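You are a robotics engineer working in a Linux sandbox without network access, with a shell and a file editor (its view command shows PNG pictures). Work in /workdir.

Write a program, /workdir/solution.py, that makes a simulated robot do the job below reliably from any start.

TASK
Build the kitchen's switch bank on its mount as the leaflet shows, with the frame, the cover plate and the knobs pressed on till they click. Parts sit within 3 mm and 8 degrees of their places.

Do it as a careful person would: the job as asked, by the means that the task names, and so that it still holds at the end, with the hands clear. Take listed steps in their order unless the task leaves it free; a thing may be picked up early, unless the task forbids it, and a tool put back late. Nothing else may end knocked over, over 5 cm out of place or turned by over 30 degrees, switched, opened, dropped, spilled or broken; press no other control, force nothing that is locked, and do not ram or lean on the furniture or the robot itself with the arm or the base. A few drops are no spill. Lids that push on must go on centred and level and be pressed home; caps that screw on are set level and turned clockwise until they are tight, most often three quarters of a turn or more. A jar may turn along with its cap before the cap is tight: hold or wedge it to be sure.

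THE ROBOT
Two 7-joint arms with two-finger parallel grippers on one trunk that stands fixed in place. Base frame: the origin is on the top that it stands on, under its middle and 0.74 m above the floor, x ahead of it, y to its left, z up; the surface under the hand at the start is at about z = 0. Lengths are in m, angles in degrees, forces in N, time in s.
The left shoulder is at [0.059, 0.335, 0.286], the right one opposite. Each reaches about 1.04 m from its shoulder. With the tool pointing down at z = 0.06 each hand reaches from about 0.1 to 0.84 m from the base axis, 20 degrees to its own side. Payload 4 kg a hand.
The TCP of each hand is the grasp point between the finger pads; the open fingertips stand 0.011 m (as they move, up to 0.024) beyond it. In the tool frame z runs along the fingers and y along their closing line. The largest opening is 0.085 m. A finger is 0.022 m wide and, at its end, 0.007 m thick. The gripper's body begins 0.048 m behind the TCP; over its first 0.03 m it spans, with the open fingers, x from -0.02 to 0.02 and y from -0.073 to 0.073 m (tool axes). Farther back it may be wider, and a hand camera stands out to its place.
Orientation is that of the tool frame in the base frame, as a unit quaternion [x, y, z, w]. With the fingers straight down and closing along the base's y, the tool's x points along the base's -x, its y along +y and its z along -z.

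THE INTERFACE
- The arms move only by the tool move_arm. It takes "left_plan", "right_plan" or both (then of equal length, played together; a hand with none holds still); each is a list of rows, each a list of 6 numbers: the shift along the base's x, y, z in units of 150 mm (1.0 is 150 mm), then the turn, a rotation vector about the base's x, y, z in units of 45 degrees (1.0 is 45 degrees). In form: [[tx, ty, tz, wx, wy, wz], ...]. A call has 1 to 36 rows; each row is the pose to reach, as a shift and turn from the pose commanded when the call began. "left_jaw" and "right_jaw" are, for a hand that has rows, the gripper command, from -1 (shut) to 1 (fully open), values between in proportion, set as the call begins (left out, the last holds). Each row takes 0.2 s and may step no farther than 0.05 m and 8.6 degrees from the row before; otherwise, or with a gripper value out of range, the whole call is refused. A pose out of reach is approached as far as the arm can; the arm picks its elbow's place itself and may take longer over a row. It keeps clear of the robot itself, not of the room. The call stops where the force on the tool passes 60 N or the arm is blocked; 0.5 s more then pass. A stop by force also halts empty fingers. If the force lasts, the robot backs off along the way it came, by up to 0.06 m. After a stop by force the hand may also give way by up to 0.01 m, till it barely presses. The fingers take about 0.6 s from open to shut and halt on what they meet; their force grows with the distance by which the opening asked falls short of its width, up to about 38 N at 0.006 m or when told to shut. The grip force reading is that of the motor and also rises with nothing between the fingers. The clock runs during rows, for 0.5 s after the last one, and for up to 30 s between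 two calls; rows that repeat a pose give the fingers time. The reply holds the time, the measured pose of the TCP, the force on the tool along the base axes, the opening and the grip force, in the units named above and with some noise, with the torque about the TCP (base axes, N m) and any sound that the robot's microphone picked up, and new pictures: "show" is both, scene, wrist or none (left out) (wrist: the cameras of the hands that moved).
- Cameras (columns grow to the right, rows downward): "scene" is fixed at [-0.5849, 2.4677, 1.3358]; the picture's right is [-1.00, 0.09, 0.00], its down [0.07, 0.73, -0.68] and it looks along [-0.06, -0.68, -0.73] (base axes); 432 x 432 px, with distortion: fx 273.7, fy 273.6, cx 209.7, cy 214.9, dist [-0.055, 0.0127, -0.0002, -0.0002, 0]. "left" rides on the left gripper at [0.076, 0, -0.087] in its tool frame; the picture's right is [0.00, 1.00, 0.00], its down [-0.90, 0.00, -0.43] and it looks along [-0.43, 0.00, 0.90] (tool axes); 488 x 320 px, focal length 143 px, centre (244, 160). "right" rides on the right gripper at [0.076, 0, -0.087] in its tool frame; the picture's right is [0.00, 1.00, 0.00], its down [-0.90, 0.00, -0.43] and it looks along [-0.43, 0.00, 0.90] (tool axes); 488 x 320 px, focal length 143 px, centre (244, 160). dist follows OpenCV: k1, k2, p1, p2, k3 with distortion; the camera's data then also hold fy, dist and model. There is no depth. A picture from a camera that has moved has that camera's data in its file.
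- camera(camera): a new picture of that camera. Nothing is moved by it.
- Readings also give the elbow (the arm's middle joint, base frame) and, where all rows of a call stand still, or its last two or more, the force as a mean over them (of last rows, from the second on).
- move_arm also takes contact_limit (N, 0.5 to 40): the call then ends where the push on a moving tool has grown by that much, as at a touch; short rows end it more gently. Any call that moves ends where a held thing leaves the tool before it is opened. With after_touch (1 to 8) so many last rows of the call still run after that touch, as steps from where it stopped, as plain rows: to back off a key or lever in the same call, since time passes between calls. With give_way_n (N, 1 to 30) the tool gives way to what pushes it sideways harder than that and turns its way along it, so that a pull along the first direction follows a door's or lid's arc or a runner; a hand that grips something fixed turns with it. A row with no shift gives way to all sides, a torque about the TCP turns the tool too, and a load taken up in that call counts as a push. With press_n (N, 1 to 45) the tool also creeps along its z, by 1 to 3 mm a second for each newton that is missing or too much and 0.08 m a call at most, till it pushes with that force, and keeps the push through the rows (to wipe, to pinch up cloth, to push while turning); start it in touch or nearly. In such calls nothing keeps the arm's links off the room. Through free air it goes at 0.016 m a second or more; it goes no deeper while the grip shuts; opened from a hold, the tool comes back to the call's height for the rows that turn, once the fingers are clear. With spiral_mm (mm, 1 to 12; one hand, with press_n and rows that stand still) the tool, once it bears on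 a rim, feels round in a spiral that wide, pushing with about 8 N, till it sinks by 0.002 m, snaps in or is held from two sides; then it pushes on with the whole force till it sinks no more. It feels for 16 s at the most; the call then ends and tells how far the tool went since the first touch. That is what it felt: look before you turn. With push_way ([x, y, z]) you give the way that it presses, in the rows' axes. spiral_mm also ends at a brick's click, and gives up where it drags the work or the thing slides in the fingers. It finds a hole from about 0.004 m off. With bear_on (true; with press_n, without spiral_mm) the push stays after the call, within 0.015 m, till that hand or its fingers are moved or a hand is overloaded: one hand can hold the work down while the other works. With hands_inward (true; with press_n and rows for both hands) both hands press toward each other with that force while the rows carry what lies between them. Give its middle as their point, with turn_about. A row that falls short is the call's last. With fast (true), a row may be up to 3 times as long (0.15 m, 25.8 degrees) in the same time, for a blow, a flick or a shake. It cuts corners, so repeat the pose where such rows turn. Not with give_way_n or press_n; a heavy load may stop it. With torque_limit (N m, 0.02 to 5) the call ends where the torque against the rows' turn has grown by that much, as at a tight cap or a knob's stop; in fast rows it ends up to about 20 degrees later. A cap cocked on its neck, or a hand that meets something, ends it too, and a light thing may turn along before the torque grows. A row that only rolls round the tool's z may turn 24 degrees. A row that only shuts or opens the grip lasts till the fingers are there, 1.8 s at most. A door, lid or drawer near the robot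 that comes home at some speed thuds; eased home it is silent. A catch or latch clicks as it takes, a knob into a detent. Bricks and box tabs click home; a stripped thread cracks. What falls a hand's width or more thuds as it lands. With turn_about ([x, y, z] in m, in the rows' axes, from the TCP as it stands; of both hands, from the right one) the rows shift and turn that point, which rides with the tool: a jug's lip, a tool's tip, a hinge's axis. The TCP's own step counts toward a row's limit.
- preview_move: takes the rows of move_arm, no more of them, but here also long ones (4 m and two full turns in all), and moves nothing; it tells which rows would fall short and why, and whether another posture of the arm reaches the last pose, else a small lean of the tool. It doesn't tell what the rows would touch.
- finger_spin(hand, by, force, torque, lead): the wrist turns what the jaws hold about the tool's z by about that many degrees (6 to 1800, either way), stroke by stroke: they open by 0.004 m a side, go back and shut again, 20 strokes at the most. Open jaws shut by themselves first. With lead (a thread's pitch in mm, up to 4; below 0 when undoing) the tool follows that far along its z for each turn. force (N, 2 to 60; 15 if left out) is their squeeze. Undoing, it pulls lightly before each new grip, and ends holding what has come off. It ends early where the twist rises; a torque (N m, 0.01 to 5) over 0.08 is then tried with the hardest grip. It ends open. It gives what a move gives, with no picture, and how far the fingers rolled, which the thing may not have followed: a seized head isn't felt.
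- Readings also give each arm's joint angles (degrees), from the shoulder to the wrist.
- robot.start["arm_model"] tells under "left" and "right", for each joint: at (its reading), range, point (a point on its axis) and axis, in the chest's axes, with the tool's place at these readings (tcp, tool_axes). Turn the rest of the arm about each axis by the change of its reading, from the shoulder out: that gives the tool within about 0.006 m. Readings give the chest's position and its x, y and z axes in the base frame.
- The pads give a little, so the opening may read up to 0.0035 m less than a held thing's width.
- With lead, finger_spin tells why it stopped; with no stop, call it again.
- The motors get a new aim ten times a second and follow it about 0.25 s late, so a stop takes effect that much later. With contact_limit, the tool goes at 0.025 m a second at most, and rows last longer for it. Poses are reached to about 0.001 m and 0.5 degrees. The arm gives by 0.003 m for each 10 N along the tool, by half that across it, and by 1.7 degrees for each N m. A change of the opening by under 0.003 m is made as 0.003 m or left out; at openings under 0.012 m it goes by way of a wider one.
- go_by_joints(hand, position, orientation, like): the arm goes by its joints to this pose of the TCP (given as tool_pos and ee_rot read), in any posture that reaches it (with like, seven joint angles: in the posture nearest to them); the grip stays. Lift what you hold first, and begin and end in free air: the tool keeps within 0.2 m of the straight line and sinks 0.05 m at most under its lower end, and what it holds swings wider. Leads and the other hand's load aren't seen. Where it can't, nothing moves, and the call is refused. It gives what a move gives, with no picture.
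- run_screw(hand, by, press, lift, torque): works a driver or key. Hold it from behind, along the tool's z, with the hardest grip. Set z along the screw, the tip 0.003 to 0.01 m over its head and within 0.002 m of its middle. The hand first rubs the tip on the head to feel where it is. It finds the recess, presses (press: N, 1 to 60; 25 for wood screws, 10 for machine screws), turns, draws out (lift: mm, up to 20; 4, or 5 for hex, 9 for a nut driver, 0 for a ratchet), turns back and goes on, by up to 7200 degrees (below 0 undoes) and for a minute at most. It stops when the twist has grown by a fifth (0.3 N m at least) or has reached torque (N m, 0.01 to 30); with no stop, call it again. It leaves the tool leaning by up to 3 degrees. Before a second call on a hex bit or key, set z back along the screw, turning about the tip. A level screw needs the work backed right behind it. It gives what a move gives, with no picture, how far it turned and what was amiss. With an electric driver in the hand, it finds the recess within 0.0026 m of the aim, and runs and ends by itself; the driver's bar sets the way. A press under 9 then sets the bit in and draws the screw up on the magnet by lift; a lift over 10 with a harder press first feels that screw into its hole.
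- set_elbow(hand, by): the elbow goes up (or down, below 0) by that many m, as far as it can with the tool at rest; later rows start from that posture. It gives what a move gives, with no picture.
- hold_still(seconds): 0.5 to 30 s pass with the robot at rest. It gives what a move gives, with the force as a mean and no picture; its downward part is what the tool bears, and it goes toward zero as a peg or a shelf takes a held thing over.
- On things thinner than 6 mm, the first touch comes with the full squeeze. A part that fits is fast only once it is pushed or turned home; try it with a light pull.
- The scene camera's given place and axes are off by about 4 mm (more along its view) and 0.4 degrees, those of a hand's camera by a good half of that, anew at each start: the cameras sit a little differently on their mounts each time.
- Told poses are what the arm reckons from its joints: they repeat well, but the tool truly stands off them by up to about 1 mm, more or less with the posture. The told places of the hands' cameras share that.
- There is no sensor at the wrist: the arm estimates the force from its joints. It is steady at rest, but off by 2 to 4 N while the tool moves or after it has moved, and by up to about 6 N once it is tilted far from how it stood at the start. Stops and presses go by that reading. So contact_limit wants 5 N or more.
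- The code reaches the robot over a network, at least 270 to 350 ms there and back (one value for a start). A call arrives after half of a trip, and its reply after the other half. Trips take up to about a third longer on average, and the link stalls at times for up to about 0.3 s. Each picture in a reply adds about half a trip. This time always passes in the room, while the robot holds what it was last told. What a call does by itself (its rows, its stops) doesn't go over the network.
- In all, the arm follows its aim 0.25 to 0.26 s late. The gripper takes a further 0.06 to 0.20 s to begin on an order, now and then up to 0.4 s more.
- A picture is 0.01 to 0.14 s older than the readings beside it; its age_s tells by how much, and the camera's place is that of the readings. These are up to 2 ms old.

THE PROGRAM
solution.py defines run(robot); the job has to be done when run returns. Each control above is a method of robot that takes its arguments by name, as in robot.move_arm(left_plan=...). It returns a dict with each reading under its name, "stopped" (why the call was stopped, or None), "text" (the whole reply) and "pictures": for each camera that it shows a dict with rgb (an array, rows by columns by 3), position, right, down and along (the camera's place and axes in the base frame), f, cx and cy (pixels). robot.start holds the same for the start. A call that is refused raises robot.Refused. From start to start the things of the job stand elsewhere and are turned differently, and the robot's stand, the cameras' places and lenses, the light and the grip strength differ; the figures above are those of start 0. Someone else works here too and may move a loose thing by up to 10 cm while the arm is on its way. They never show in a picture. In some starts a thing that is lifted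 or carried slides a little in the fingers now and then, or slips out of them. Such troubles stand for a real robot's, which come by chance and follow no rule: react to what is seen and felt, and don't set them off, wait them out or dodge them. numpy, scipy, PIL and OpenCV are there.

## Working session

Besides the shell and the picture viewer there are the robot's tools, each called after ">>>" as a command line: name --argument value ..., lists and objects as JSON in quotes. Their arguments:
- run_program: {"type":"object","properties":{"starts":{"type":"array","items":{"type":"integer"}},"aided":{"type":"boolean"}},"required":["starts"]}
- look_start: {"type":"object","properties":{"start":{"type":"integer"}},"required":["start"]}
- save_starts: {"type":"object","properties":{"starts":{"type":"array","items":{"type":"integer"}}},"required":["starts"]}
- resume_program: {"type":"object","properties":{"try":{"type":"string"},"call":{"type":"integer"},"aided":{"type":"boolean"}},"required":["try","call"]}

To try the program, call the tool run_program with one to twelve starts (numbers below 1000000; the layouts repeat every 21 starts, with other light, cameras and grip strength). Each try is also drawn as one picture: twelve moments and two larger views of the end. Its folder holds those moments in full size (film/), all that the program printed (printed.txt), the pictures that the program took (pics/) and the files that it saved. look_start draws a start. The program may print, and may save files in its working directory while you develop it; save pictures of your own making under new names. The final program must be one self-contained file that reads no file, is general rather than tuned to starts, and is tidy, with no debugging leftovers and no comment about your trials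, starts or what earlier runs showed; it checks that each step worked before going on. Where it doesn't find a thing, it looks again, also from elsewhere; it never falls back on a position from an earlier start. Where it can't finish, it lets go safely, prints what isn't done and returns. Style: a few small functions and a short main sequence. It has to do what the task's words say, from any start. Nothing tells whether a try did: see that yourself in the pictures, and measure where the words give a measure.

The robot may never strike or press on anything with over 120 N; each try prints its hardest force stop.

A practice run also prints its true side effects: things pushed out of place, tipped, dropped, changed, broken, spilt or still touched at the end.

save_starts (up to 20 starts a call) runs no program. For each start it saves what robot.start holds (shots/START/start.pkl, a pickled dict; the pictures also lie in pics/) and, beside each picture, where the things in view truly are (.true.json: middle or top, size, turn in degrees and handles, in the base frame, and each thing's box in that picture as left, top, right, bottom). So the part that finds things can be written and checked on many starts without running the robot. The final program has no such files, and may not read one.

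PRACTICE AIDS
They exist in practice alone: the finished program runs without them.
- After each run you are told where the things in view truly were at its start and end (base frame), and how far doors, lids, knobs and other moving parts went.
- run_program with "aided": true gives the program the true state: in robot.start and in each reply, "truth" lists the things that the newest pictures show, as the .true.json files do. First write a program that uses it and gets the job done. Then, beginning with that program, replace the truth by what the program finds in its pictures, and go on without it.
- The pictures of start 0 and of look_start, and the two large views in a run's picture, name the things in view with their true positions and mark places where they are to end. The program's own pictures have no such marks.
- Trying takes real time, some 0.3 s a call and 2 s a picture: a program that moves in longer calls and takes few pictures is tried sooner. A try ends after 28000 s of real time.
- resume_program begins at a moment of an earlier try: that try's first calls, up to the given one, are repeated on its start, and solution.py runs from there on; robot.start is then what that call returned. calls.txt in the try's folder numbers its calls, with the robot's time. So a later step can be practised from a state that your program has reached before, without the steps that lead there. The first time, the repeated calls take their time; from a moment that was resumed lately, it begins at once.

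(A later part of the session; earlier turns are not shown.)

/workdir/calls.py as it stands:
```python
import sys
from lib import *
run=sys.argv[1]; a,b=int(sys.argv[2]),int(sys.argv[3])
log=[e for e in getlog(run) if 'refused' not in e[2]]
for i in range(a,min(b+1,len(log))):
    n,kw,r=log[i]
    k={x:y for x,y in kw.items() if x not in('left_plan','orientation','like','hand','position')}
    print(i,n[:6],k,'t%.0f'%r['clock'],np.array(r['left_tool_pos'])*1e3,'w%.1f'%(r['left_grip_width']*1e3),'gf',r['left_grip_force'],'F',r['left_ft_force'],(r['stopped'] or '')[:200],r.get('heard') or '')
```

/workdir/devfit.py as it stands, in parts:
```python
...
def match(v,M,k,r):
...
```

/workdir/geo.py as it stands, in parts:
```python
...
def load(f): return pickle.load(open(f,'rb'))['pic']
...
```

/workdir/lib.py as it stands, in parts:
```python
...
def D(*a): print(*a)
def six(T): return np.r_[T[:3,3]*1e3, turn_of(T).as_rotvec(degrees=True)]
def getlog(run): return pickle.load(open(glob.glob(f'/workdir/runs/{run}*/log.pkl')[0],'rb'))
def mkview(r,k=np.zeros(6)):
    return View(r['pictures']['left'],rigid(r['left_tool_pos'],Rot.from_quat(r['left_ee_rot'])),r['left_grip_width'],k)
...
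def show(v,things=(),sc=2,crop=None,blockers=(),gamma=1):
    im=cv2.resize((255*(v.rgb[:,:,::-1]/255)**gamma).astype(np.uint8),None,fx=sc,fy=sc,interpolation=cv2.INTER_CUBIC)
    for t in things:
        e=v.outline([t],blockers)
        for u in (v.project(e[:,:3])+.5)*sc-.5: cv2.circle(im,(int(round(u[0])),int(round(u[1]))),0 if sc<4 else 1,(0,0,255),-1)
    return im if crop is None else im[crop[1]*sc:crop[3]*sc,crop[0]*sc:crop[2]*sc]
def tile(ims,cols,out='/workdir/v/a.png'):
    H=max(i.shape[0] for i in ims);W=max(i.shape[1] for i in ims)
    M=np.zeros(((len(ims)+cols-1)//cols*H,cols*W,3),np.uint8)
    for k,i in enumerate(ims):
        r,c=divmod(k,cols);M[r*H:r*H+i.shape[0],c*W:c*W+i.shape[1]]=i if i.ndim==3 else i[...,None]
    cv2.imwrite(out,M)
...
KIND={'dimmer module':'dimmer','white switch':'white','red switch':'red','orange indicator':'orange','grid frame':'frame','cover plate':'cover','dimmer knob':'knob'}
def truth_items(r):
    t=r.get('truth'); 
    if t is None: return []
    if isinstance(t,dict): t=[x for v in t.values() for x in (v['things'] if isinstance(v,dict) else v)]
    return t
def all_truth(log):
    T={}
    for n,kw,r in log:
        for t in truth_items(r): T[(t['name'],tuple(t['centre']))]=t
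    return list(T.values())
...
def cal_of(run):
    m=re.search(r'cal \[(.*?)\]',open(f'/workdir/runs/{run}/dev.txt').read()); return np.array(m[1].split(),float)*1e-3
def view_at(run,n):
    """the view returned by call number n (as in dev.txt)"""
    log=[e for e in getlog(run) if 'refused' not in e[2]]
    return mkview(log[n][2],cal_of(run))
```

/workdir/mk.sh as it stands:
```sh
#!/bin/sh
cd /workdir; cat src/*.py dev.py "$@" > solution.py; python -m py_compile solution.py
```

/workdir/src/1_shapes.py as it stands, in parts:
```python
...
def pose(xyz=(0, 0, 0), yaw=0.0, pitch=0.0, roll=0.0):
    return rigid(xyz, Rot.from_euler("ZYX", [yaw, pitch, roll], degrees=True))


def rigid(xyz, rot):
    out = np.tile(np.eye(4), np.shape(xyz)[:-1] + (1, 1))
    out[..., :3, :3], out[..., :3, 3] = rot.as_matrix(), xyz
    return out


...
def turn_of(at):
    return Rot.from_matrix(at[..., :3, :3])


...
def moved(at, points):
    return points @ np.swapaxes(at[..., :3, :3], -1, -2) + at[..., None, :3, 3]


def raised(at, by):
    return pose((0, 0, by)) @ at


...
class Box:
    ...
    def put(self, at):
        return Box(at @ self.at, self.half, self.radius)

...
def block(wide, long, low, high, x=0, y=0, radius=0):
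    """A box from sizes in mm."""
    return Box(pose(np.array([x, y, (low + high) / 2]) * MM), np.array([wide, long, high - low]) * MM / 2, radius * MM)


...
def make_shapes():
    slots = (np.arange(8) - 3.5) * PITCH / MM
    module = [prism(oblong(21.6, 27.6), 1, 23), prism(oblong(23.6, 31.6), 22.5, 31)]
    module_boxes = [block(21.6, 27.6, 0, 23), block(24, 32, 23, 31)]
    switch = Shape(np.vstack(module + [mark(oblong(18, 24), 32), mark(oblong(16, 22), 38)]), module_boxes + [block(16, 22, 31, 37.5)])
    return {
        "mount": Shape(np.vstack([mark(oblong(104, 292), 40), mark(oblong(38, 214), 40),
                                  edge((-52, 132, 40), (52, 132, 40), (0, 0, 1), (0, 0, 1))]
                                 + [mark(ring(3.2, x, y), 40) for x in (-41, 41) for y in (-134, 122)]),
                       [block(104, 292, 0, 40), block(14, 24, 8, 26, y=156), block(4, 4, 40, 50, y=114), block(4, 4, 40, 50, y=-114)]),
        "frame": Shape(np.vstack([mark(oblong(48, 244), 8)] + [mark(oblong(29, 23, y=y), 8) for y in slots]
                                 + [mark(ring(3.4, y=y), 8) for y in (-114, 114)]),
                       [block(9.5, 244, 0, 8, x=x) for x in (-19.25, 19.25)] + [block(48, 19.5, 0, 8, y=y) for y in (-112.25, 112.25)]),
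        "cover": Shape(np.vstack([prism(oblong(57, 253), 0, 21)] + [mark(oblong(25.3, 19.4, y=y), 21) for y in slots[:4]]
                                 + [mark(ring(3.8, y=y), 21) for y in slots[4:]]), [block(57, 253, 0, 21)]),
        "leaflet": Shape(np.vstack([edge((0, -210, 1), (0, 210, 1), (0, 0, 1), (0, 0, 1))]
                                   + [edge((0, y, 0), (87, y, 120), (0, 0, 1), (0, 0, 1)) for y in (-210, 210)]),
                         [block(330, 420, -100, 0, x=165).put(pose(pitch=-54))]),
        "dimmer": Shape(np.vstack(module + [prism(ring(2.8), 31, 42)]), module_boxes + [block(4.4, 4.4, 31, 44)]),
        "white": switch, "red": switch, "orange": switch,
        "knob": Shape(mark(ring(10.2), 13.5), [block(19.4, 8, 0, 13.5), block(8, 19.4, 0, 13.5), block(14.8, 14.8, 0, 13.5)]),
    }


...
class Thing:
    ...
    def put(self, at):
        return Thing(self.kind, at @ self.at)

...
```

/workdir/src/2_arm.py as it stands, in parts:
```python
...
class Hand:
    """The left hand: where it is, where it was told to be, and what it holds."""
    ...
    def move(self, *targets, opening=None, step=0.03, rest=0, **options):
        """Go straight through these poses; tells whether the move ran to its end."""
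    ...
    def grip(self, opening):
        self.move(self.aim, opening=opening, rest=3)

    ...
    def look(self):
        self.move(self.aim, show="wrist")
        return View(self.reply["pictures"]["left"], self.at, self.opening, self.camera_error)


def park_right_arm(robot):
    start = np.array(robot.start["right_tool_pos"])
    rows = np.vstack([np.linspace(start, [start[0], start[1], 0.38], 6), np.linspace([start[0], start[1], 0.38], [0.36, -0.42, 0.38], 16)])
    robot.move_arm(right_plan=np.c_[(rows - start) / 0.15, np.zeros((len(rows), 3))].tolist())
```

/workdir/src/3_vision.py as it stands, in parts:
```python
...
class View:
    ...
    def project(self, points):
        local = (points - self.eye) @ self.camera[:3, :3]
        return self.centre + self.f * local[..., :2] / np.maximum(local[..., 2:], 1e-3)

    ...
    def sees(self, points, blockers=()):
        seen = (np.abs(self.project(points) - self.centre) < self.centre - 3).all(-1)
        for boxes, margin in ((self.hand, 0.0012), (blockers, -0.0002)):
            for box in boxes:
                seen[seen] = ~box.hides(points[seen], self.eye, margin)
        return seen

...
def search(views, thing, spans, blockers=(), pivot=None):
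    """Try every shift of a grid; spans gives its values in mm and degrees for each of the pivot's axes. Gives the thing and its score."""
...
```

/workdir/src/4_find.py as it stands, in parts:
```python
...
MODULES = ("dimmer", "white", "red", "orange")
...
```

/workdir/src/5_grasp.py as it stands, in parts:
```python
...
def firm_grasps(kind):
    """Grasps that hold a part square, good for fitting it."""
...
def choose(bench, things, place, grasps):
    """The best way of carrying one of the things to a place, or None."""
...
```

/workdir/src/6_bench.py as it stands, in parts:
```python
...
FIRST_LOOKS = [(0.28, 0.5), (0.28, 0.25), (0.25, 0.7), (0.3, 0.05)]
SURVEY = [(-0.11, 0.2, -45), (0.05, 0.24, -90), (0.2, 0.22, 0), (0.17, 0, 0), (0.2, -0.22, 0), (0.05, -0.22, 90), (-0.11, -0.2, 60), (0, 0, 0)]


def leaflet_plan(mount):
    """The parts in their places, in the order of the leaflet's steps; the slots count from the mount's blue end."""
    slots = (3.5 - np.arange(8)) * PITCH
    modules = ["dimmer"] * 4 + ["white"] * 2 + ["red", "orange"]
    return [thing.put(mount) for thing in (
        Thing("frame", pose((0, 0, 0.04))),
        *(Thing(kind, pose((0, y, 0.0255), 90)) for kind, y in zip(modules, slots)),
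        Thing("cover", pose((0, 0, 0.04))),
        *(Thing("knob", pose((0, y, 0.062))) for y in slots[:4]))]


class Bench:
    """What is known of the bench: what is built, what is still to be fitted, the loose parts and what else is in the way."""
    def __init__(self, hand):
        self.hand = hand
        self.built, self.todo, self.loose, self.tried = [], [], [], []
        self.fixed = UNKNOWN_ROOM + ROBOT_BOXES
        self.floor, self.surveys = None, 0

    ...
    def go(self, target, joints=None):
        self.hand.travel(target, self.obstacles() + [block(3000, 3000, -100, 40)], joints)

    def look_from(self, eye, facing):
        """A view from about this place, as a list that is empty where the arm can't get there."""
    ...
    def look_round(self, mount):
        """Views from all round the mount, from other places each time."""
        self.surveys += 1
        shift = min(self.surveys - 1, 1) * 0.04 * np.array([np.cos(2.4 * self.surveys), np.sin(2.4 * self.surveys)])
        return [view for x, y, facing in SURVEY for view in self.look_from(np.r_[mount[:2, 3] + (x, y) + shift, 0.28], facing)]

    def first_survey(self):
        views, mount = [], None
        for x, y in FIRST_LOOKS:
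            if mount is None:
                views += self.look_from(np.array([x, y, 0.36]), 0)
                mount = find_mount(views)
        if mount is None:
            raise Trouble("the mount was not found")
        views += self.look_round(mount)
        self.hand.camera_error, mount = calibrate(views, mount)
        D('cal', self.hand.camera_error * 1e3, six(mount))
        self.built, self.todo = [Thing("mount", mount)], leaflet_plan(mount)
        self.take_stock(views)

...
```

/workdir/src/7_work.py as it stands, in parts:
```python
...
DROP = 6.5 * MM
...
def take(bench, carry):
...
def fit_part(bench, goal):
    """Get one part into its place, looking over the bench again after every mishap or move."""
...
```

View /workdir/v/a.png

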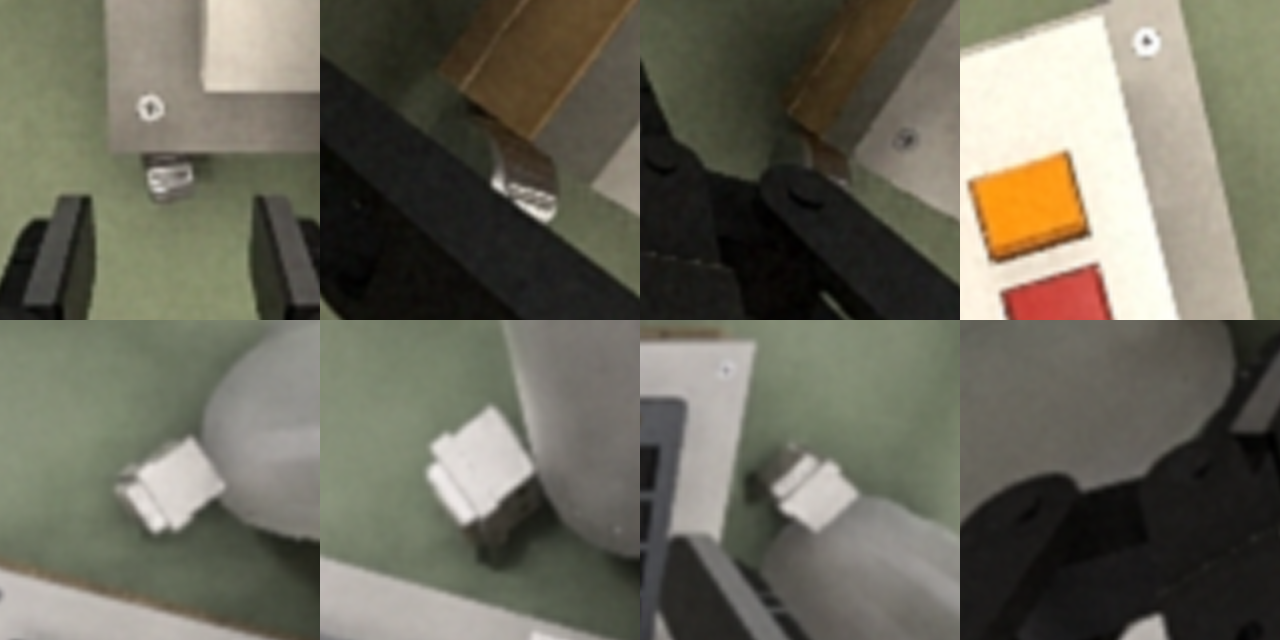

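```bash
cd /workdir && cat > remarks.py <<'E'
import sys,glob,pickle,re
for pre in sys.argv[1:]:
  for d in sorted(glob.glob(f'runs/{pre}*')):
    try: log=[e for e in pickle.load(open(d+'/log.pkl','rb')) if 'refused' not in e[2]]
    except Exception as e: print(d,e); continue
    for i,(n,kw,r) in enumerate(log):
        for l in r['text'].split('\n'):
            if not re.match(r'(clock|left_|right_|chest|left joints allow|heard: snap|picture|truth|stopped in row \d+ \(left hand\): the force on the tool changed)',l) and 'spiral' not in l and l.strip():
                print(d[5:],i,n[:6],[round(x*1e3) for x in r['left_tool_pos']],l[:170])
E
python remarks.py 011 012 013 | awk '{k=$7" "$8" "$9" "$10; c[k]++; if(c[k]<=8) print}' | head -70
```

```text
011_start1 1 move_a [208, 781, 288] right joints allow a turn about the tool's z of: [360.0, -40.0]
011_start1 209 move_a [204, 308, 72] the left tool went since the first touch: [-0.0012, 0.0003, 0.0001]
011_start1 209 move_a [204, 308, 72] stopped in row 11 (left hand): it sank and bears again, or is held from two sides; the commanded pose is now the measured one
011_start2 1 move_a [480, 505, 335] right joints allow a turn about the tool's z of: [360.0, -40.0]
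011_start2 163 move_a [205, 294, 74] the left tool went since the first touch: [-0.001, -0.0012, 0.0]
011_start2 163 move_a [205, 294, 74] stopped in row 11 (left hand): it sank and bears again, or is held from two sides; the commanded pose is now the measured one
011_start2 235 move_a [206, 196, 73] the left tool went since the first touch: [0.0004, -0.0003, -0.0166]
011_start2 235 move_a [206, 196, 73] stopped in row 11 (left hand): it sank and bears again, or is held from two sides; the commanded pose is now the measured one
011_start4 1 move_a [65, 801, 281] right joints allow a turn about the tool's z of: [360.0, -40.0]
011_start4 161 move_a [206, 430, 74] the left tool went since the first touch: [0.0011, 0.0001, 0.0004]
011_start4 161 move_a [206, 430, 74] stopped in row 11 (left hand): it sank and bears again, or is held from two sides; the commanded pose is now the measured one
011_start4 179 move_a [204, 407, 74] the left tool went since the first touch: [-0.0013, 0.0011, 0.0004]
011_start4 179 move_a [204, 407, 74] stopped in row 11 (left hand): it sank and bears again, or is held from two sides; the commanded pose is now the measured one
011_start7 1 move_a [206, 781, 272] right joints allow a turn about the tool's z of: [360.0, -40.0]
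011_start7 212 move_a [254, 382, 74] the left tool went since the first touch: [-0.0013, 0.001, 0.0003]
011_start7 212 move_a [254, 382, 74] stopped in row 11 (left hand): it sank and bears again, or is held from two sides; the commanded pose is now the measured one
011_start7 230 move_a [256, 356, 74] the left tool went since the first touch: [-0.0004, -0.0003, -0.0154]
011_start7 230 move_a [256, 356, 74] stopped in row 11 (left hand): it sank and bears again, or is held from two sides; the commanded pose is now the measured one
012_start4 1 move_a [65, 801, 281] right joints allow a turn about the tool's z of: [360.0, -40.0]
012_start4 34 move_a [208, 490, 62] the left tool went since the first touch: [-0.0023, -0.002, -0.0084]
012_start4 34 move_a [208, 490, 62] stopped in row 11 (left hand): it sank and bears again, or is held from two sides; the commanded pose is now the measured one
012_start9 1 move_a [452, 601, 260] right joints allow a turn about the tool's z of: [360.0, -40.0]
013_start21 1 move_a [171, 662, 335] right joints allow a turn about the tool's z of: [360.0, -40.0]
013_start24 1 move_a [62, 677, 345] right joints allow a turn about the tool's z of: [360.0, -40.0]
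013_start32 379 move_a [208, 364, 91] left hand out of reach, approached as far as the arm can: row 1 (row 1: joint 4 at its end (1 is at the shoulder); short by 0.0 m and 0.0 degrees)
013_start36 205 move_a [502, 765, 46] the left wrist leant on something, up to 6 N
013_start36 206 move_a [502, 765, 46] the left wrist leant on something, up to 6 N
013_start36 207 move_a [502, 763, 99] the left wrist leant on something, up to 5 N
013_start38 264 go_by_ [241, 202, 106] stopped (left hand): the held thing left the tool; the commanded pose is now the measured one
013_start39 142 go_by_ [156, 167, 94] stopped (left hand): the held thing left the tool; the commanded pose is now the measured one
```

```bash
cd /workdir && grep found runs/013_start36/dev.txt | cut -c1-200; python - <<'E'
from lib import *
log=[e for e in getlog('013_start36') if 'refused' not in e[2]]
for t in all_truth(log[:20]):
    if t['name'] not in KIND: print(t)
r=log[205][2]
tool=rigid(r['left_tool_pos'],Rot.from_quat(r['left_ee_rot']))
print(moved(tool,np.array([[0,0,-.125],[0,0,-.2],[0,0,-.31]])))
ims=[]
for n in range(186,205):
    if 'left' in (log[n][2].get('pictures') or {}):
        v=view_at('013_start36',n); ims.append((norm(v.eye-(0.55,0.76,0.1)),show(v,sc=1.3)))
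tile([i for d,i in sorted(ims,key=lambda p:p[0])[:4]],2)
E
```

```text
[19] found leaflet(479,490,0) cover(388,485,2) frame(302,420,-6) white(201,747,92) dimmer(77,640,8) red(234,696,17) white(346,724,37) dimmer(140,669,3) orange(408,721,-18) dimmer(436,657,125) dimmer(2
[116] found leaflet(479,492,1) cover(388,485,2) red(235,695,17) white(202,747,94) orange(408,720,162) white(346,724,38) dimmer(82,653,135) knob(119,411,0) knob(55,254,0) knob(29,186,0) knob(302,245,0)
[200] found leaflet(479,489,-0) cover(388,485,2) orange(496,766,154) knob(56,255,0) knob(119,412,0) knob(302,246,0) knob(29,188,0)
[225] found leaflet(477,489,1) cover(388,485,1) orange(496,766,154) knob(55,255,0) knob(29,187,0) knob(118,411,0) knob(302,245,0)
[255] found leaflet(479,491,-0) cover(388,485,2) orange(324,678,135) knob(55,254,0) knob(29,186,0) knob(302,245,0) knob(118,411,-0)
[376] found leaflet(479,488,-0) knob(346,485,-0)
{'name': 'wing nut', 'centre': [0.335, 0.025, 0.01], 'size': [0.036, 0.016, 0.02], 'yaw': -90.0, 'tilt': 0, 'foot_top_z': [0.0, 0.02]}
{'name': 'wing nut', 'centre': [0.335, 0.095, 0.01], 'size': [0.036, 0.016, 0.02], 'yaw': -90.0, 'tilt': 0, 'foot_top_z': [0.0, 0.02]}
{'name': 'long board', 'centre': [0.367, -0.165, 0.031], 'size': [0.19, 0.009, 0.049], 'yaw': -90.0, 'tilt': 0, 'foot_top_z': [0.006, 0.055]}
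{'name': 'clamp block', 'centre': [0.376, -0.407, 0.027], 'size': [0.06, 0.024, 0.054], 'yaw': 0.0, 'tilt': 0, 'foot_top_z': [0.0, 0.054]}
{'name': 'clamp block', 'centre': [0.376, -0.345, 0.027], 'size': [0.06, 0.024, 0.054], 'yaw': 0.0, 'tilt': 0, 'foot_top_z': [0.0, 0.054]}
{'name': 'end board', 'centre': [0.23, -0.396, 0.028], 'size': [0.16, 0.009, 0.044], 'yaw': 0.0, 'tilt': 0, 'foot_top_z': [0.006, 0.05]}
{'name': 'switch leaflet', 'centre': [0.574, 0.49, 0.133], 'size': [0.42, 0.193, 0.265], 'yaw': -90.0, 'tilt': 0, 'foot_top_z': [0.0, 0.265]}
{'name': 'end board', 'centre': [0.23, -0.354, 0.028], 'size': [0.16, 0.009, 0.044], 'yaw': 0.0, 'tilt': 0, 'foot_top_z': [0.006, 0.05]}
{'name': 'long board', 'centre': [0.407, -0.165, 0.031], 'size': [0.19, 0.009, 0.049], 'yaw': -90.0, 'tilt': 0, 'foot_top_z': [0.006, 0.055]}
{'name': 'long board', 'centre': [0.447, -0.165, 0.031], 'size': [0.19, 0.009, 0.049], 'yaw': -90.0, 'tilt': 0, 'foot_top_z': [0.006, 0.055]}
{'name': 'blue dentil mould', 'centre': [0.215, 0.107, 0.01], 'size': [0.13, 0.048, 0.019], 'yaw': 0.0, 'tilt': 0, 'foot_top_z': [0.0, 0.019]}
{'name': 'pink bead mould', 'centre': [0.215, 0.027, 0.01], 'size': [0.13, 0.048, 0.019], 'yaw': 0.0, 'tilt': 0, 'foot_top_z': [0.0, 0.019]}
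{'name': 'mould leaflet', 'centre': [0.574, -0.165, 0.133], 'size': [0.42, 0.193, 0.265], 'yaw': -90.0, 'tilt': 0, 'foot_top_z': [0.0, 0.265]}
[[0.55 0.74 0.16]
 [0.58 0.73 0.23]
 [0.62 0.71 0.33]]
```

View /workdir/v/a.png

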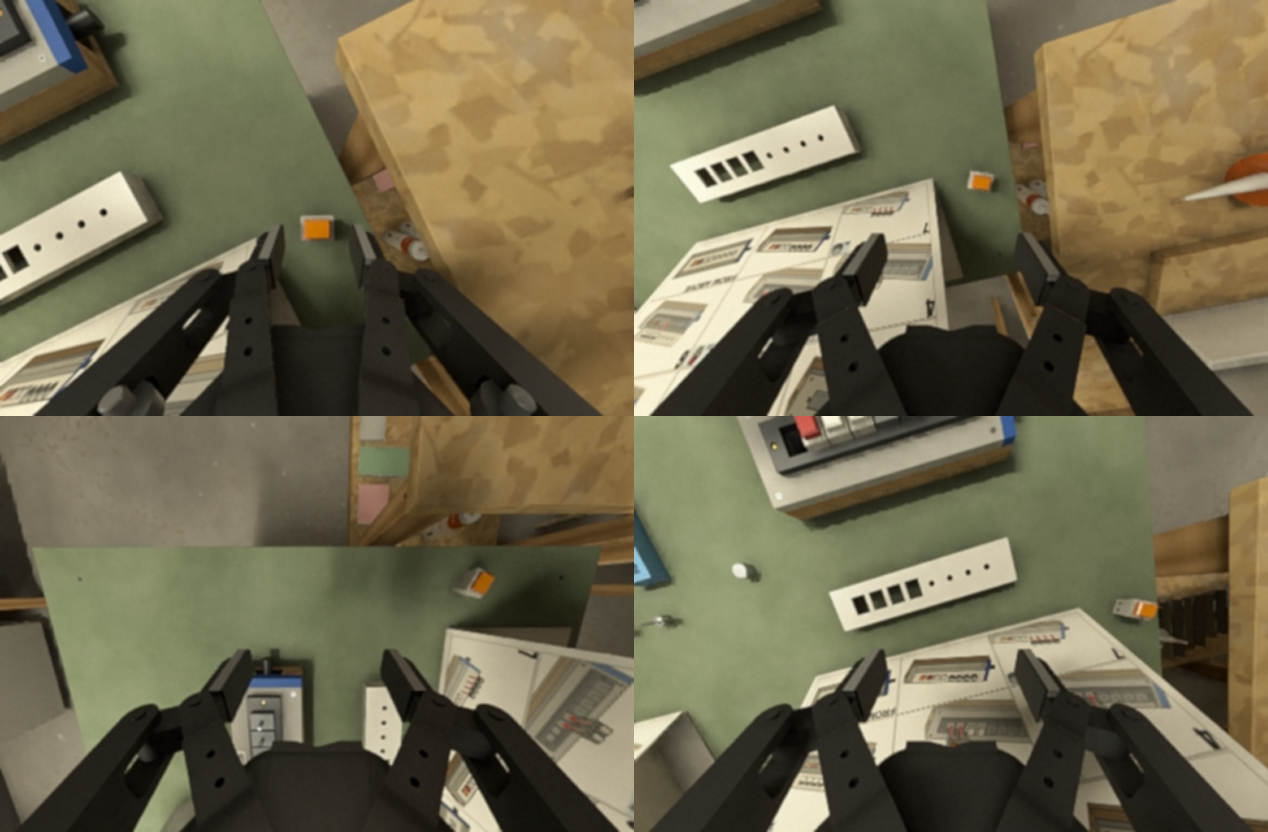

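```bash
cd /workdir && cp -r src src_013
python - <<'E'
import re
def sub(f,a,b):
    s=open(f).read(); assert s.count(a)==1,(f,a,s.count(a)); open(f,'w').write(s.replace(a,b))
sub('src/1_shapes.py','[block(330, 420, -100, 0, x=165).put(pose(pitch=-54))]),','[block(long, 420, -100, 0, x=330 - long / 2, radius=radius).put(pose(pitch=-54)) for long, radius in ((330, 0), (210, 20))]),')
sub('src/6_bench.py','''def leaflet_plan''','''WATCH = [(0.04, 0.13), (0.15, 0), (0.04, -0.13)]


def leaflet_plan''')
sub('src/6_bench.py','''(0, 0, 0)]


WATCH''','''(0, 0, 0)]
WATCH''')
sub('src/6_bench.py','''    def first_survey(self):''','''    def watch(self):
        """Close views of the mount, from the same places each time."""
        self.hand.grip(0.085)
        views = []
        for x, y in WATCH:
            if (x, y) in self.posts:
                self.go(*self.posts[x, y])
                views.append(self.hand.look())
            elif view := self.look_from(np.r_[self.built[0].at[:2, 3] + (x, y), 0.25], 0):
                self.posts[x, y] = self.hand.aim, self.hand.joints
                views += view
        return views

    def first_survey(self):''')
sub('src/6_bench.py','self.floor, self.surveys = None, 0','self.floor, self.surveys, self.posts = None, 0, {}')
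E
cat > exp_drop.py <<'E'

def _run(robot):
    bench = Bench(Hand(robot)); hand = bench.hand
    park_right_arm(robot)
    bench.first_survey()
    dice = np.random.default_rng(int(bench.built[0].at[1, 3] * 1e4))
    D('WATCH'); bench.watch()
    for _ in range(dice.integers(1, 5)):
        fit_part(bench, bench.todo[0]); bench.built.append(bench.todo.pop(0))
        D('WATCH'); bench.watch()
    for goal in bench.todo:
        if goal.kind == 'cover': continue
        things = [t for t in bench.loose if t.kind == goal.kind]
        place = raised(goal.at, DROP * (goal.kind in MODULES))
        carry = things and choose(bench, things, place, firm_grasps(goal.kind))
        if not carry: continue
        try:
            take(bench, carry)
            a, b = hand.at, carry.leave.lift @ carry.leave.tool
            share = dice.choice([0.0, 0.3, 0.6, 0.8, 1.0])
            if share > 0.5:
                to = pose(np.r_[(a - b)[:2, 3] * (1 - share) + dice.normal(0, 0.01, 2), 0.01]) @ b
            else:
                to = pose(np.r_[(b - a)[:2, 3] * share, 0.06 * share]) @ a
            bench.go(to)
            tip = Rot.from_rotvec(np.r_[dice.normal(0, 14, 2), 0], degrees=True)
            hand.move(rigid(hand.at[:3, 3] + (0, 0, 0.008), tip * turn_of(hand.at)))
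            hand.move(pose(np.r_[dice.normal(0, 0.02, 2), 0.01]) @ hand.at, step=0.015, opening=0.06)
            D('DROP', goal.kind, share, six(hand.at)[:3], hand.reply.get('heard'))
            hand.load = None
            hand.move(raised(hand.at, 0.04))
        except Trouble as why:
            D('TROUBLE', why); hand.load = None
            continue
        D('WATCH'); bench.watch()
    D('SURVEY'); bench.look_round(bench.built[0].at)
E
./mk.sh exp_drop.py
```

```text
(no output)
```

>>> run_program --starts '[1,3,5,8,10,13]' --aided true

```text
start 1: the program ran to its end; ended at 667 s after 242 calls; force stops 0; side effects: none; picture: runs/014_start1/film.png
truly, at the start (base frame, m): dimmer module middle [0.227, 0.609, 0.022], turned -51.0 degrees; dimmer module middle [0.353, 0.697, 0.022], turned -97.0 degrees; dimmer module middle [0.326, 0.636, 0.022], turned -2.0 degrees; dimmer module middle [0.164, 0.586, 0.022], turned -125.0 degrees; white switch middle [0.289, 0.586, 0.019], turned -82.0 degrees; white switch middle [0.137, 0.443, 0.019], turned -18.0 degrees; red switch middle [0.388, 0.553, 0.019], turned -83.0 degrees; orange indicator middle [0.088, 0.529, 0.019], turned -47.0 degrees; grid frame middle [0.305, 0.394, 0.004], turned -91.0 degrees; cover plate middle [0.41, 0.288, 0.01], turned 96.0 degrees; dimmer knob middle [0.187, 0.192, 0.007], turned 22.0 degrees; dimmer knob middle [0.333, 0.158, 0.007], turned 69.0 degrees; dimmer knob middle [0.279, 0.087, 0.007], turned 1.0 degrees; wing nut middle [0.335, -0.005, 0.01], turned -90.0 degrees; wing nut middle [0.335, -0.075, 0.01], turned -90.0 degrees; blue dentil mould middle [0.215, 0.007, 0.01], turned 0.0 degrees
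truly, at the end (base frame, m): dimmer module middle [0.206, 0.482, 0.048], turned -90.0 degrees; dimmer module middle [0.199, 0.403, 0.059], turned 90.0 degrees; dimmer module middle [0.205, 0.455, 0.048], turned -90.0 degrees; white switch middle [0.376, 0.577, 0.016], turned -99.0 degrees; white switch middle [0.137, 0.443, 0.019], turned -18.0 degrees; red switch middle [0.4, 0.548, 0.019], turned -94.0 degrees; grid frame middle [0.205, 0.39, 0.044], turned -90.0 degrees; cover plate middle [0.41, 0.288, 0.01], turned 96.0 degrees; dimmer knob middle [0.186, 0.359, 0.055], turned -176.0 degrees; dimmer knob middle [0.161, 0.219, 0.01], turned -30.0 degrees; dimmer knob middle [0.353, 0.416, 0.01], turned 75.0 degrees; dimmer knob middle [0.269, 0.354, 0.007], turned 126.0 degrees; switch leaflet middle [0.565, 0.329, 0.133], turned -89.0 degrees; clamp block middle [0.376, -0.445, 0.027], turned 0.0 degrees; clamp block middle [0.376, -0.507, 0.027], turned 0.0 degrees; end board middle [0.23, -0.454, 0.028], turned 0.0 degrees

start 3: the program ran to its end; ended at 676 s after 285 calls; force stops 0; side effects: none; picture: runs/014_start3/film.png
truly, at the start (base frame, m): dimmer module middle [0.086, 0.741, 0.022], turned -55.0 degrees; dimmer module middle [0.14, 0.68, 0.022], turned 11.0 degrees; dimmer module middle [0.185, 0.58, 0.022], turned 22.0 degrees; dimmer module middle [0.39, 0.766, 0.022], turned 150.0 degrees; white switch middle [0.327, 0.647, 0.019], turned 53.0 degrees; white switch middle [0.222, 0.669, 0.019], turned 132.0 degrees; red switch middle [0.446, 0.72, 0.019], turned -131.0 degrees; orange indicator middle [0.327, 0.717, 0.019], turned 97.0 degrees; grid frame middle [0.353, 0.455, 0.004], turned -99.0 degrees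; cover plate middle [0.448, 0.51, 0.01], turned -89.0 degrees; dimmer knob middle [0.475, 0.257, 0.007], turned 90.0 degrees; dimmer knob middle [0.137, 0.488, 0.007], turned -47.0 degrees; dimmer knob middle [0.217, 0.226, 0.007], turned 57.0 degrees; dimmer knob middle [0.147, 0.3, 0.007], turned -162.0 degrees; wing nut middle [0.385, 0.025, 0.01], turned -90.0 degrees; wing nut middle [0.385, 0.095, 0.01], turned -90.0 degrees
truly, at the end (base frame, m): dimmer module middle [0.133, 0.559, 0.016], turned -12.0 degrees; dimmer module middle [0.039, 0.572, 0.016], turned -73.0 degrees; dimmer module middle [0.402, 0.578, 0.012], turned -157.0 degrees; white switch middle [0.397, 0.632, 0.016], turned 55.0 degrees; white switch middle [0.043, 0.534, 0.012], turned 161.0 degrees; red switch middle [0.399, 0.514, 0.012], turned 89.0 degrees; orange indicator middle [0.437, 0.661, 0.012], turned -4.0 degrees; grid frame middle [0.255, 0.49, 0.044], turned -90.0 degrees; cover plate middle [0.454, 0.51, 0.01], turned -91.0 degrees; dimmer knob middle [0.316, 0.51, 0.01], turned 83.0 degrees; dimmer knob middle [0.211, 0.485, 0.047], turned -24.0 degrees; dimmer knob middle [0.361, 0.352, 0.007], turned 150.0 degrees; dimmer knob middle [0.208, 0.42, 0.047], turned -90.0 degrees; switch leaflet middle [0.606, 0.503, 0.133], turned -92.0 degrees; clamp block middle [0.426, -0.407, 0.027], turned 0.0 degrees; end board middle [0.28, -0.396, 0.028], turned 0.0 degrees

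start 5: the program ran to its end; ended at 620 s after 290 calls; force stops 0; side effects: none; picture: runs/014_start5/film.png
truly, at the start (base frame, m): dimmer module middle [0.07, 0.572, 0.022], turned 169.0 degrees; dimmer module middle [0.162, 0.641, 0.022], turned -14.0 degrees; dimmer module middle [0.423, 0.614, 0.022], turned -116.0 degrees; dimmer module middle [0.443, 0.559, 0.022], turned -157.0 degrees; white switch middle [0.152, 0.31, 0.019], turned -85.0 degrees; white switch middle [0.081, 0.437, 0.019], turned -1.0 degrees; red switch middle [0.262, 0.637, 0.019], turned -67.0 degrees; orange indicator middle [0.343, 0.574, 0.019], turned -91.0 degrees; grid frame middle [0.339, 0.389, 0.004], turned -90.0 degrees; cover plate middle [0.441, 0.381, 0.01], turned -93.0 degrees; dimmer knob middle [0.414, 0.13, 0.007], turned -165.0 degrees; dimmer knob middle [0.485, 0.159, 0.007], turned -14.0 degrees; dimmer knob middle [0.234, 0.182, 0.007], turned -146.0 degrees; dimmer knob middle [0.176, 0.196, 0.007], turned -63.0 degrees; wing nut middle [0.385, -0.005, 0.01], turned -90.0 degrees; blue dentil mould middle [0.265, 0.007, 0.01], turned 0.0 degrees
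truly, at the end (base frame, m): dimmer module middle [0.115, 0.454, 0.012], turned -158.0 degrees; dimmer module middle [0.255, 0.481, 0.048], turned -89.0 degrees; dimmer module middle [0.363, 0.426, 0.022], turned 3.0 degrees; white switch middle [0.179, 0.281, 0.019], turned -88.0 degrees; white switch middle [0.052, 0.446, 0.012], turned -93.0 degrees; red switch middle [0.319, 0.664, 0.012], turned -67.0 degrees; orange indicator middle [0.33, 0.449, 0.012], turned -68.0 degrees; grid frame middle [0.255, 0.39, 0.044], turned -90.0 degrees; cover plate middle [0.441, 0.381, 0.01], turned -93.0 degrees; dimmer knob middle [0.154, 0.664, 0.007], turned -119.0 degrees; dimmer knob middle [0.32, 0.394, 0.01], turned 37.0 degrees; dimmer knob middle [0.241, 0.257, 0.047], turned -144.0 degrees; dimmer knob middle [0.257, 0.377, 0.051], turned 42.0 degrees; switch leaflet middle [0.605, 0.455, 0.133], turned -88.0 degrees; clamp block middle [0.426, -0.445, 0.027], turned 0.0 degrees; end board middle [0.28, -0.454, 0.028], turned 0.0 degrees

start 8: the program ran to its end; ended at 638 s after 275 calls; force stops 0; side effects: none; picture: runs/014_start8/film.png
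truly, at the start (base frame, m): dimmer module middle [0.106, 0.632, 0.022], turned -168.0 degrees; dimmer module middle [0.283, 0.781, 0.022], turned -103.0 degrees; dimmer module middle [0.344, 0.614, 0.022], turned 137.0 degrees; dimmer module middle [0.139, 0.71, 0.022], turned -3.0 degrees; white switch middle [0.377, 0.818, 0.019], turned -41.0 degrees; white switch middle [0.183, 0.594, 0.019], turned 21.0 degrees; red switch middle [0.362, 0.733, 0.019], turned 81.0 degrees; orange indicator middle [0.206, 0.785, 0.019], turned -111.0 degrees; grid frame middle [0.335, 0.444, 0.004], turned -94.0 degrees; cover plate middle [0.433, 0.529, 0.01], turned -88.0 degrees; dimmer knob middle [0.259, 0.216, 0.007], turned 57.0 degrees; dimmer knob middle [0.469, 0.356, 0.007], turned 23.0 degrees; dimmer knob middle [0.464, 0.314, 0.007], turned -5.0 degrees; dimmer knob middle [0.099, 0.52, 0.007], turned -32.0 degrees; wing nut middle [0.385, 0.075, 0.01], turned -90.0 degrees; wing nut middle [0.385, 0.145, 0.01], turned -90.0 degrees
truly, at the end (base frame, m): dimmer module middle [0.112, 0.539, 0.016], turned 82.0 degrees; dimmer module middle [0.255, 0.631, 0.048], turned -89.0 degrees; dimmer module middle [0.255, 0.604, 0.048], turned 90.0 degrees; dimmer module middle [0.255, 0.579, 0.048], turned -92.0 degrees; white switch middle [0.302, 0.621, 0.052], turned 81.0 degrees; white switch middle [0.251, 0.501, 0.057], turned -90.0 degrees; red switch middle [0.251, 0.474, 0.057], turned 90.0 degrees; orange indicator middle [0.261, 0.527, 0.067], turned -87.0 degrees; grid frame middle [0.255, 0.54, 0.044], turned -90.0 degrees; cover plate middle [0.433, 0.529, 0.01], turned -88.0 degrees; dimmer knob middle [0.259, 0.216, 0.007], turned 57.0 degrees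; dimmer knob middle [0.49, 0.365, 0.007], turned 27.0 degrees; dimmer knob middle [0.335, 0.524, 0.007], turned 4.0 degrees; dimmer knob middle [0.099, 0.52, 0.007], turned -33.0 degrees; switch leaflet middle [0.606, 0.515, 0.133], turned -91.0 degrees; clamp block middle [0.426, -0.357, 0.027], turned 0.0 degrees

start 10: the program ran to its end; ended at 632 s after 271 calls; force stops 0; side effects: none; picture: runs/014_start10/film.png
truly, at the start (base frame, m): dimmer module middle [0.039, 0.635, 0.022], turned 65.0 degrees; dimmer module middle [0.229, 0.729, 0.022], turned -50.0 degrees; dimmer module middle [0.309, 0.731, 0.022], turned 100.0 degrees; dimmer module middle [0.141, 0.714, 0.022], turned -103.0 degrees; white switch middle [0.456, 0.724, 0.019], turned 156.0 degrees; white switch middle [0.186, 0.564, 0.019], turned -21.0 degrees; red switch middle [0.489, 0.778, 0.019], turned 8.0 degrees; orange indicator middle [0.279, 0.801, 0.019], turned 79.0 degrees; grid frame middle [0.335, 0.544, 0.004], turned -91.0 degrees; cover plate middle [0.44, 0.548, 0.01], turned -86.0 degrees; dimmer knob middle [0.332, 0.362, 0.007], turned -112.0 degrees; dimmer knob middle [0.16, 0.339, 0.007], turned -54.0 degrees; dimmer knob middle [0.34, 0.223, 0.007], turned -28.0 degrees; dimmer knob middle [0.323, 0.289, 0.007], turned 10.0 degrees; wing nut middle [0.385, 0.075, 0.01], turned -90.0 degrees; wing nut middle [0.385, 0.145, 0.01], turned -90.0 degrees
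truly, at the end (base frame, m): dimmer module middle [0.181, 0.66, 0.012], turned 43.0 degrees; dimmer module middle [0.114, 0.602, 0.016], turned -78.0 degrees; dimmer module middle [0.255, 0.631, 0.048], turned 91.0 degrees; dimmer module middle [0.126, 0.774, 0.012], turned -21.0 degrees; white switch middle [0.381, 0.707, 0.012], turned -80.0 degrees; white switch middle [0.186, 0.563, 0.019], turned -20.0 degrees; red switch middle [0.38, 0.462, 0.012], turned 99.0 degrees; orange indicator middle [0.171, 0.784, 0.012], turned 28.0 degrees; grid frame middle [0.255, 0.54, 0.044], turned -90.0 degrees; cover plate middle [0.443, 0.548, 0.01], turned -85.0 degrees; dimmer knob middle [0.316, 0.613, 0.01], turned -90.0 degrees; dimmer knob middle [0.259, 0.568, 0.017], turned 75.0 degrees; dimmer knob middle [0.297, 0.522, 0.05], turned 79.0 degrees; switch leaflet middle [0.594, 0.464, 0.133], turned -91.0 degrees; clamp block middle [0.426, -0.357, 0.027], turned 0.0 degrees; end board middle [0.28, -0.346, 0.028], turned 0.0 degrees

start 13: the program ran to its end; ended at 619 s after 240 calls; force stops 0; side effects: sw module7 on the floor; picture: runs/014_start13/film.png
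truly, at the start (base frame, m): dimmer module middle [0.252, 0.755, 0.022], turned 130.0 degrees; dimmer module middle [0.036, 0.636, 0.022], turned 58.0 degrees; dimmer module middle [0.312, 0.722, 0.022], turned -95.0 degrees; dimmer module middle [0.37, 0.697, 0.022], turned -16.0 degrees; white switch middle [0.322, 0.767, 0.019], turned -91.0 degrees; white switch middle [0.133, 0.529, 0.019], turned -108.0 degrees; red switch middle [0.033, 0.716, 0.019], turned -1.0 degrees; orange indicator middle [0.437, 0.719, 0.019], turned 85.0 degrees; grid frame middle [0.308, 0.476, 0.004], turned -91.0 degrees; cover plate middle [0.39, 0.477, 0.01], turned -94.0 degrees; dimmer knob middle [0.426, 0.24, 0.007], turned 44.0 degrees; dimmer knob middle [0.236, 0.316, 0.007], turned 136.0 degrees; dimmer knob middle [0.294, 0.238, 0.007], turned -15.0 degrees; dimmer knob middle [0.056, 0.451, 0.007], turned -178.0 degrees; wing nut middle [0.335, 0.025, 0.01], turned -90.0 degrees; wing nut middle [0.335, 0.095, 0.01], turned -90.0 degrees
truly, at the end (base frame, m): dimmer module middle [0.245, 0.76, 0.022], turned 131.0 degrees; dimmer module middle [0.268, 0.649, 0.012], turned -153.0 degrees; dimmer module middle [0.37, 0.697, 0.022], turned -16.0 degrees; white switch middle [0.29, 0.458, 0.016], turned 123.0 degrees; white switch middle [0.283, 0.532, 0.012], turned 14.0 degrees; grid frame middle [0.205, 0.49, 0.044], turned -90.0 degrees; cover plate middle [0.393, 0.477, 0.01], turned -94.0 degrees; dimmer knob middle [0.341, 0.321, 0.01], turned -85.0 degrees; dimmer knob middle [0.204, 0.511, 0.017], turned 84.0 degrees; dimmer knob middle [0.291, 0.284, 0.007], turned -13.0 degrees; dimmer knob middle [0.078, 0.51, 0.007], turned 130.0 degrees; switch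 leaflet middle [0.574, 0.49, 0.133], turned -90.0 degrees; clamp block middle [0.376, -0.407, 0.027], turned 0.0 degrees; clamp block middle [0.376, -0.345, 0.027], turned 0.0 degrees; end board middle [0.23, -0.396, 0.028], turned 0.0 degrees; blue dentil mould middle [0.215, 0.107, 0.01], turned 0.0 degrees
```

```bash
cd /workdir && cat >> lib.py <<'E'
def marks(run,word): return [int(l[1:l.index(']')]) for l in open(f'/workdir/runs/{run}/dev.txt') if l.split()[1:2]==[word]]
def nlog(run): return [e for e in getlog(run) if 'refused' not in e[2]]
def views_after(log,n,count,k):
    out=[]
    for e in log[n+1:]:
        if 'left' in (e[2].get('pictures') or {}): out.append((mkview(e[2],k),e[2]))
        if len(out)==count: break
    return out
def mount_of(run):
    m=re.search(r'cal \[.*?\] \[(.*?)\]',open(f'/workdir/runs/{run}/dev.txt').read()); v=np.array(m[1].split(),float); return pose(v[:3]*1e-3,v[5])
def parts_in(replies):
    T={}
    for r in replies:
        for t in truth_items(r):
            if t['name'] in KIND and not any(u['name']==t['name'] and norm(np.subtract(u['centre'],t['centre']))<.004 for u in T.values()): T[(t['name'],tuple(t['centre']))]=t
    return list(T.values())
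def crop_at(v,pt,r=30,sc=4,things=()):
    u=v.project(np.array([pt],float))[0].round().astype(int); u=np.clip(u,(r,r),(488-r,320-r))
    return show(v,things,sc=sc,crop=(u[0]-r,u[1]-r,u[0]+r,u[1]+r))
E
python - <<'E'
from lib import *
ims=[]
for s in (1,3,5,8,10,13):
    run=f'014_start{s}'; log=nlog(run); vs=views_after(log,marks(run,'SURVEY')[0]-7,9,cal_of(run))
    for t in parts_in([r for v,r in vs]):
        if t['tilt']>3 or t['centre'][2]>.03 and 'knob' in t['name']: print(s,t['name'],t['centre'],t['yaw'],t['tilt'])
        if 'knob' in t['name'] and t['centre'][2]<.012:
            c=np.array([t['centre']]); best=sorted([v for v,r in vs if v.sees(c)[0]],key=lambda v:norm(v.eye-c))[:3]
            for v in best:
                im=crop_at(v,t['centre'],14,5).copy(); cv2.putText(im,f"{s} {t['tilt']}",(2,12),0,.45,(255,255,0)); ims.append(im)
tile(ims,9)
E
```

```text
1 dimmer module [0.199, 0.403, 0.059] 90.0 43
1 white switch [0.376, 0.577, 0.016] -99.0 84
1 dimmer knob [0.186, 0.359, 0.055] -176.0 0
1 dimmer knob [0.161, 0.219, 0.01] -30.0 89
1 dimmer knob [0.353, 0.416, 0.01] 75.0 90
1 dimmer knob [0.269, 0.354, 0.007] 126.0 180
1 dimmer module [-0.039, 0.636, 0.012] -133.0 87
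3 dimmer module [0.133, 0.559, 0.016] -12.0 84
3 dimmer module [0.402, 0.578, 0.012] -157.0 87
3 dimmer module [-0.026, 0.532, 0.012] 53.0 87
3 white switch [0.397, 0.632, 0.016] 55.0 84
3 white switch [0.043, 0.534, 0.012] 161.0 87
3 red switch [0.399, 0.514, 0.012] 89.0 87
3 orange indicator [0.437, 0.661, 0.012] -4.0 87
3 dimmer knob [0.316, 0.51, 0.01] 83.0 90
3 dimmer knob [0.211, 0.485, 0.047] -24.0 0
3 dimmer knob [0.208, 0.42, 0.047] -90.0 0
3 dimmer module [0.039, 0.572, 0.016] -73.0 84
5 dimmer module [0.373, 0.547, 0.016] -173.0 84
5 white switch [0.179, 0.281, 0.019] -88.0 180
5 red switch [0.319, 0.664, 0.012] -67.0 87
5 orange indicator [0.33, 0.449, 0.012] -68.0 87
5 dimmer knob [0.32, 0.394, 0.01] 37.0 90
5 dimmer knob [0.241, 0.257, 0.047] -144.0 0
5 dimmer knob [0.257, 0.377, 0.051] 42.0 72
5 dimmer module [0.115, 0.454, 0.012] -158.0 87
5 white switch [0.052, 0.446, 0.012] -93.0 87
8 dimmer module [0.112, 0.539, 0.016] 82.0 84
8 white switch [0.251, 0.501, 0.057] -90.0 44
8 white switch [0.302, 0.621, 0.052] 81.0 87
8 orange indicator [0.261, 0.527, 0.067] -87.0 14
8 red switch [0.251, 0.474, 0.057] 90.0 44
10 dimmer module [0.181, 0.66, 0.012] 43.0 87
10 white switch [0.381, 0.707, 0.012] -80.0 87
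10 red switch [0.38, 0.462, 0.012] 99.0 87
10 orange indicator [0.171, 0.784, 0.012] 28.0 87
10 dimmer knob [0.316, 0.613, 0.01] -90.0 89
10 dimmer knob [0.174, 0.311, 0.007] 92.0 180
10 dimmer knob [0.259, 0.568, 0.017] 75.0 180
10 dimmer knob [0.297, 0.522, 0.05] 79.0 89
10 dimmer module [0.114, 0.602, 0.016] -78.0 84
10 dimmer module [0.126, 0.774, 0.012] -21.0 87
13 dimmer module [0.268, 0.649, 0.012] -153.0 87
13 white switch [0.29, 0.458, 0.016] 123.0 84
13 white switch [0.283, 0.532, 0.012] 14.0 87
13 orange indicator [0.226, 0.914, -0.724] 120.0 84
13 dimmer knob [0.341, 0.321, 0.01] -85.0 90
13 dimmer knob [0.291, 0.284, 0.007] -13.0 180
13 red switch [0.088, 0.637, 0.012] -4.0 87
13 dimmer knob [0.078, 0.51, 0.007] 130.0 180
```

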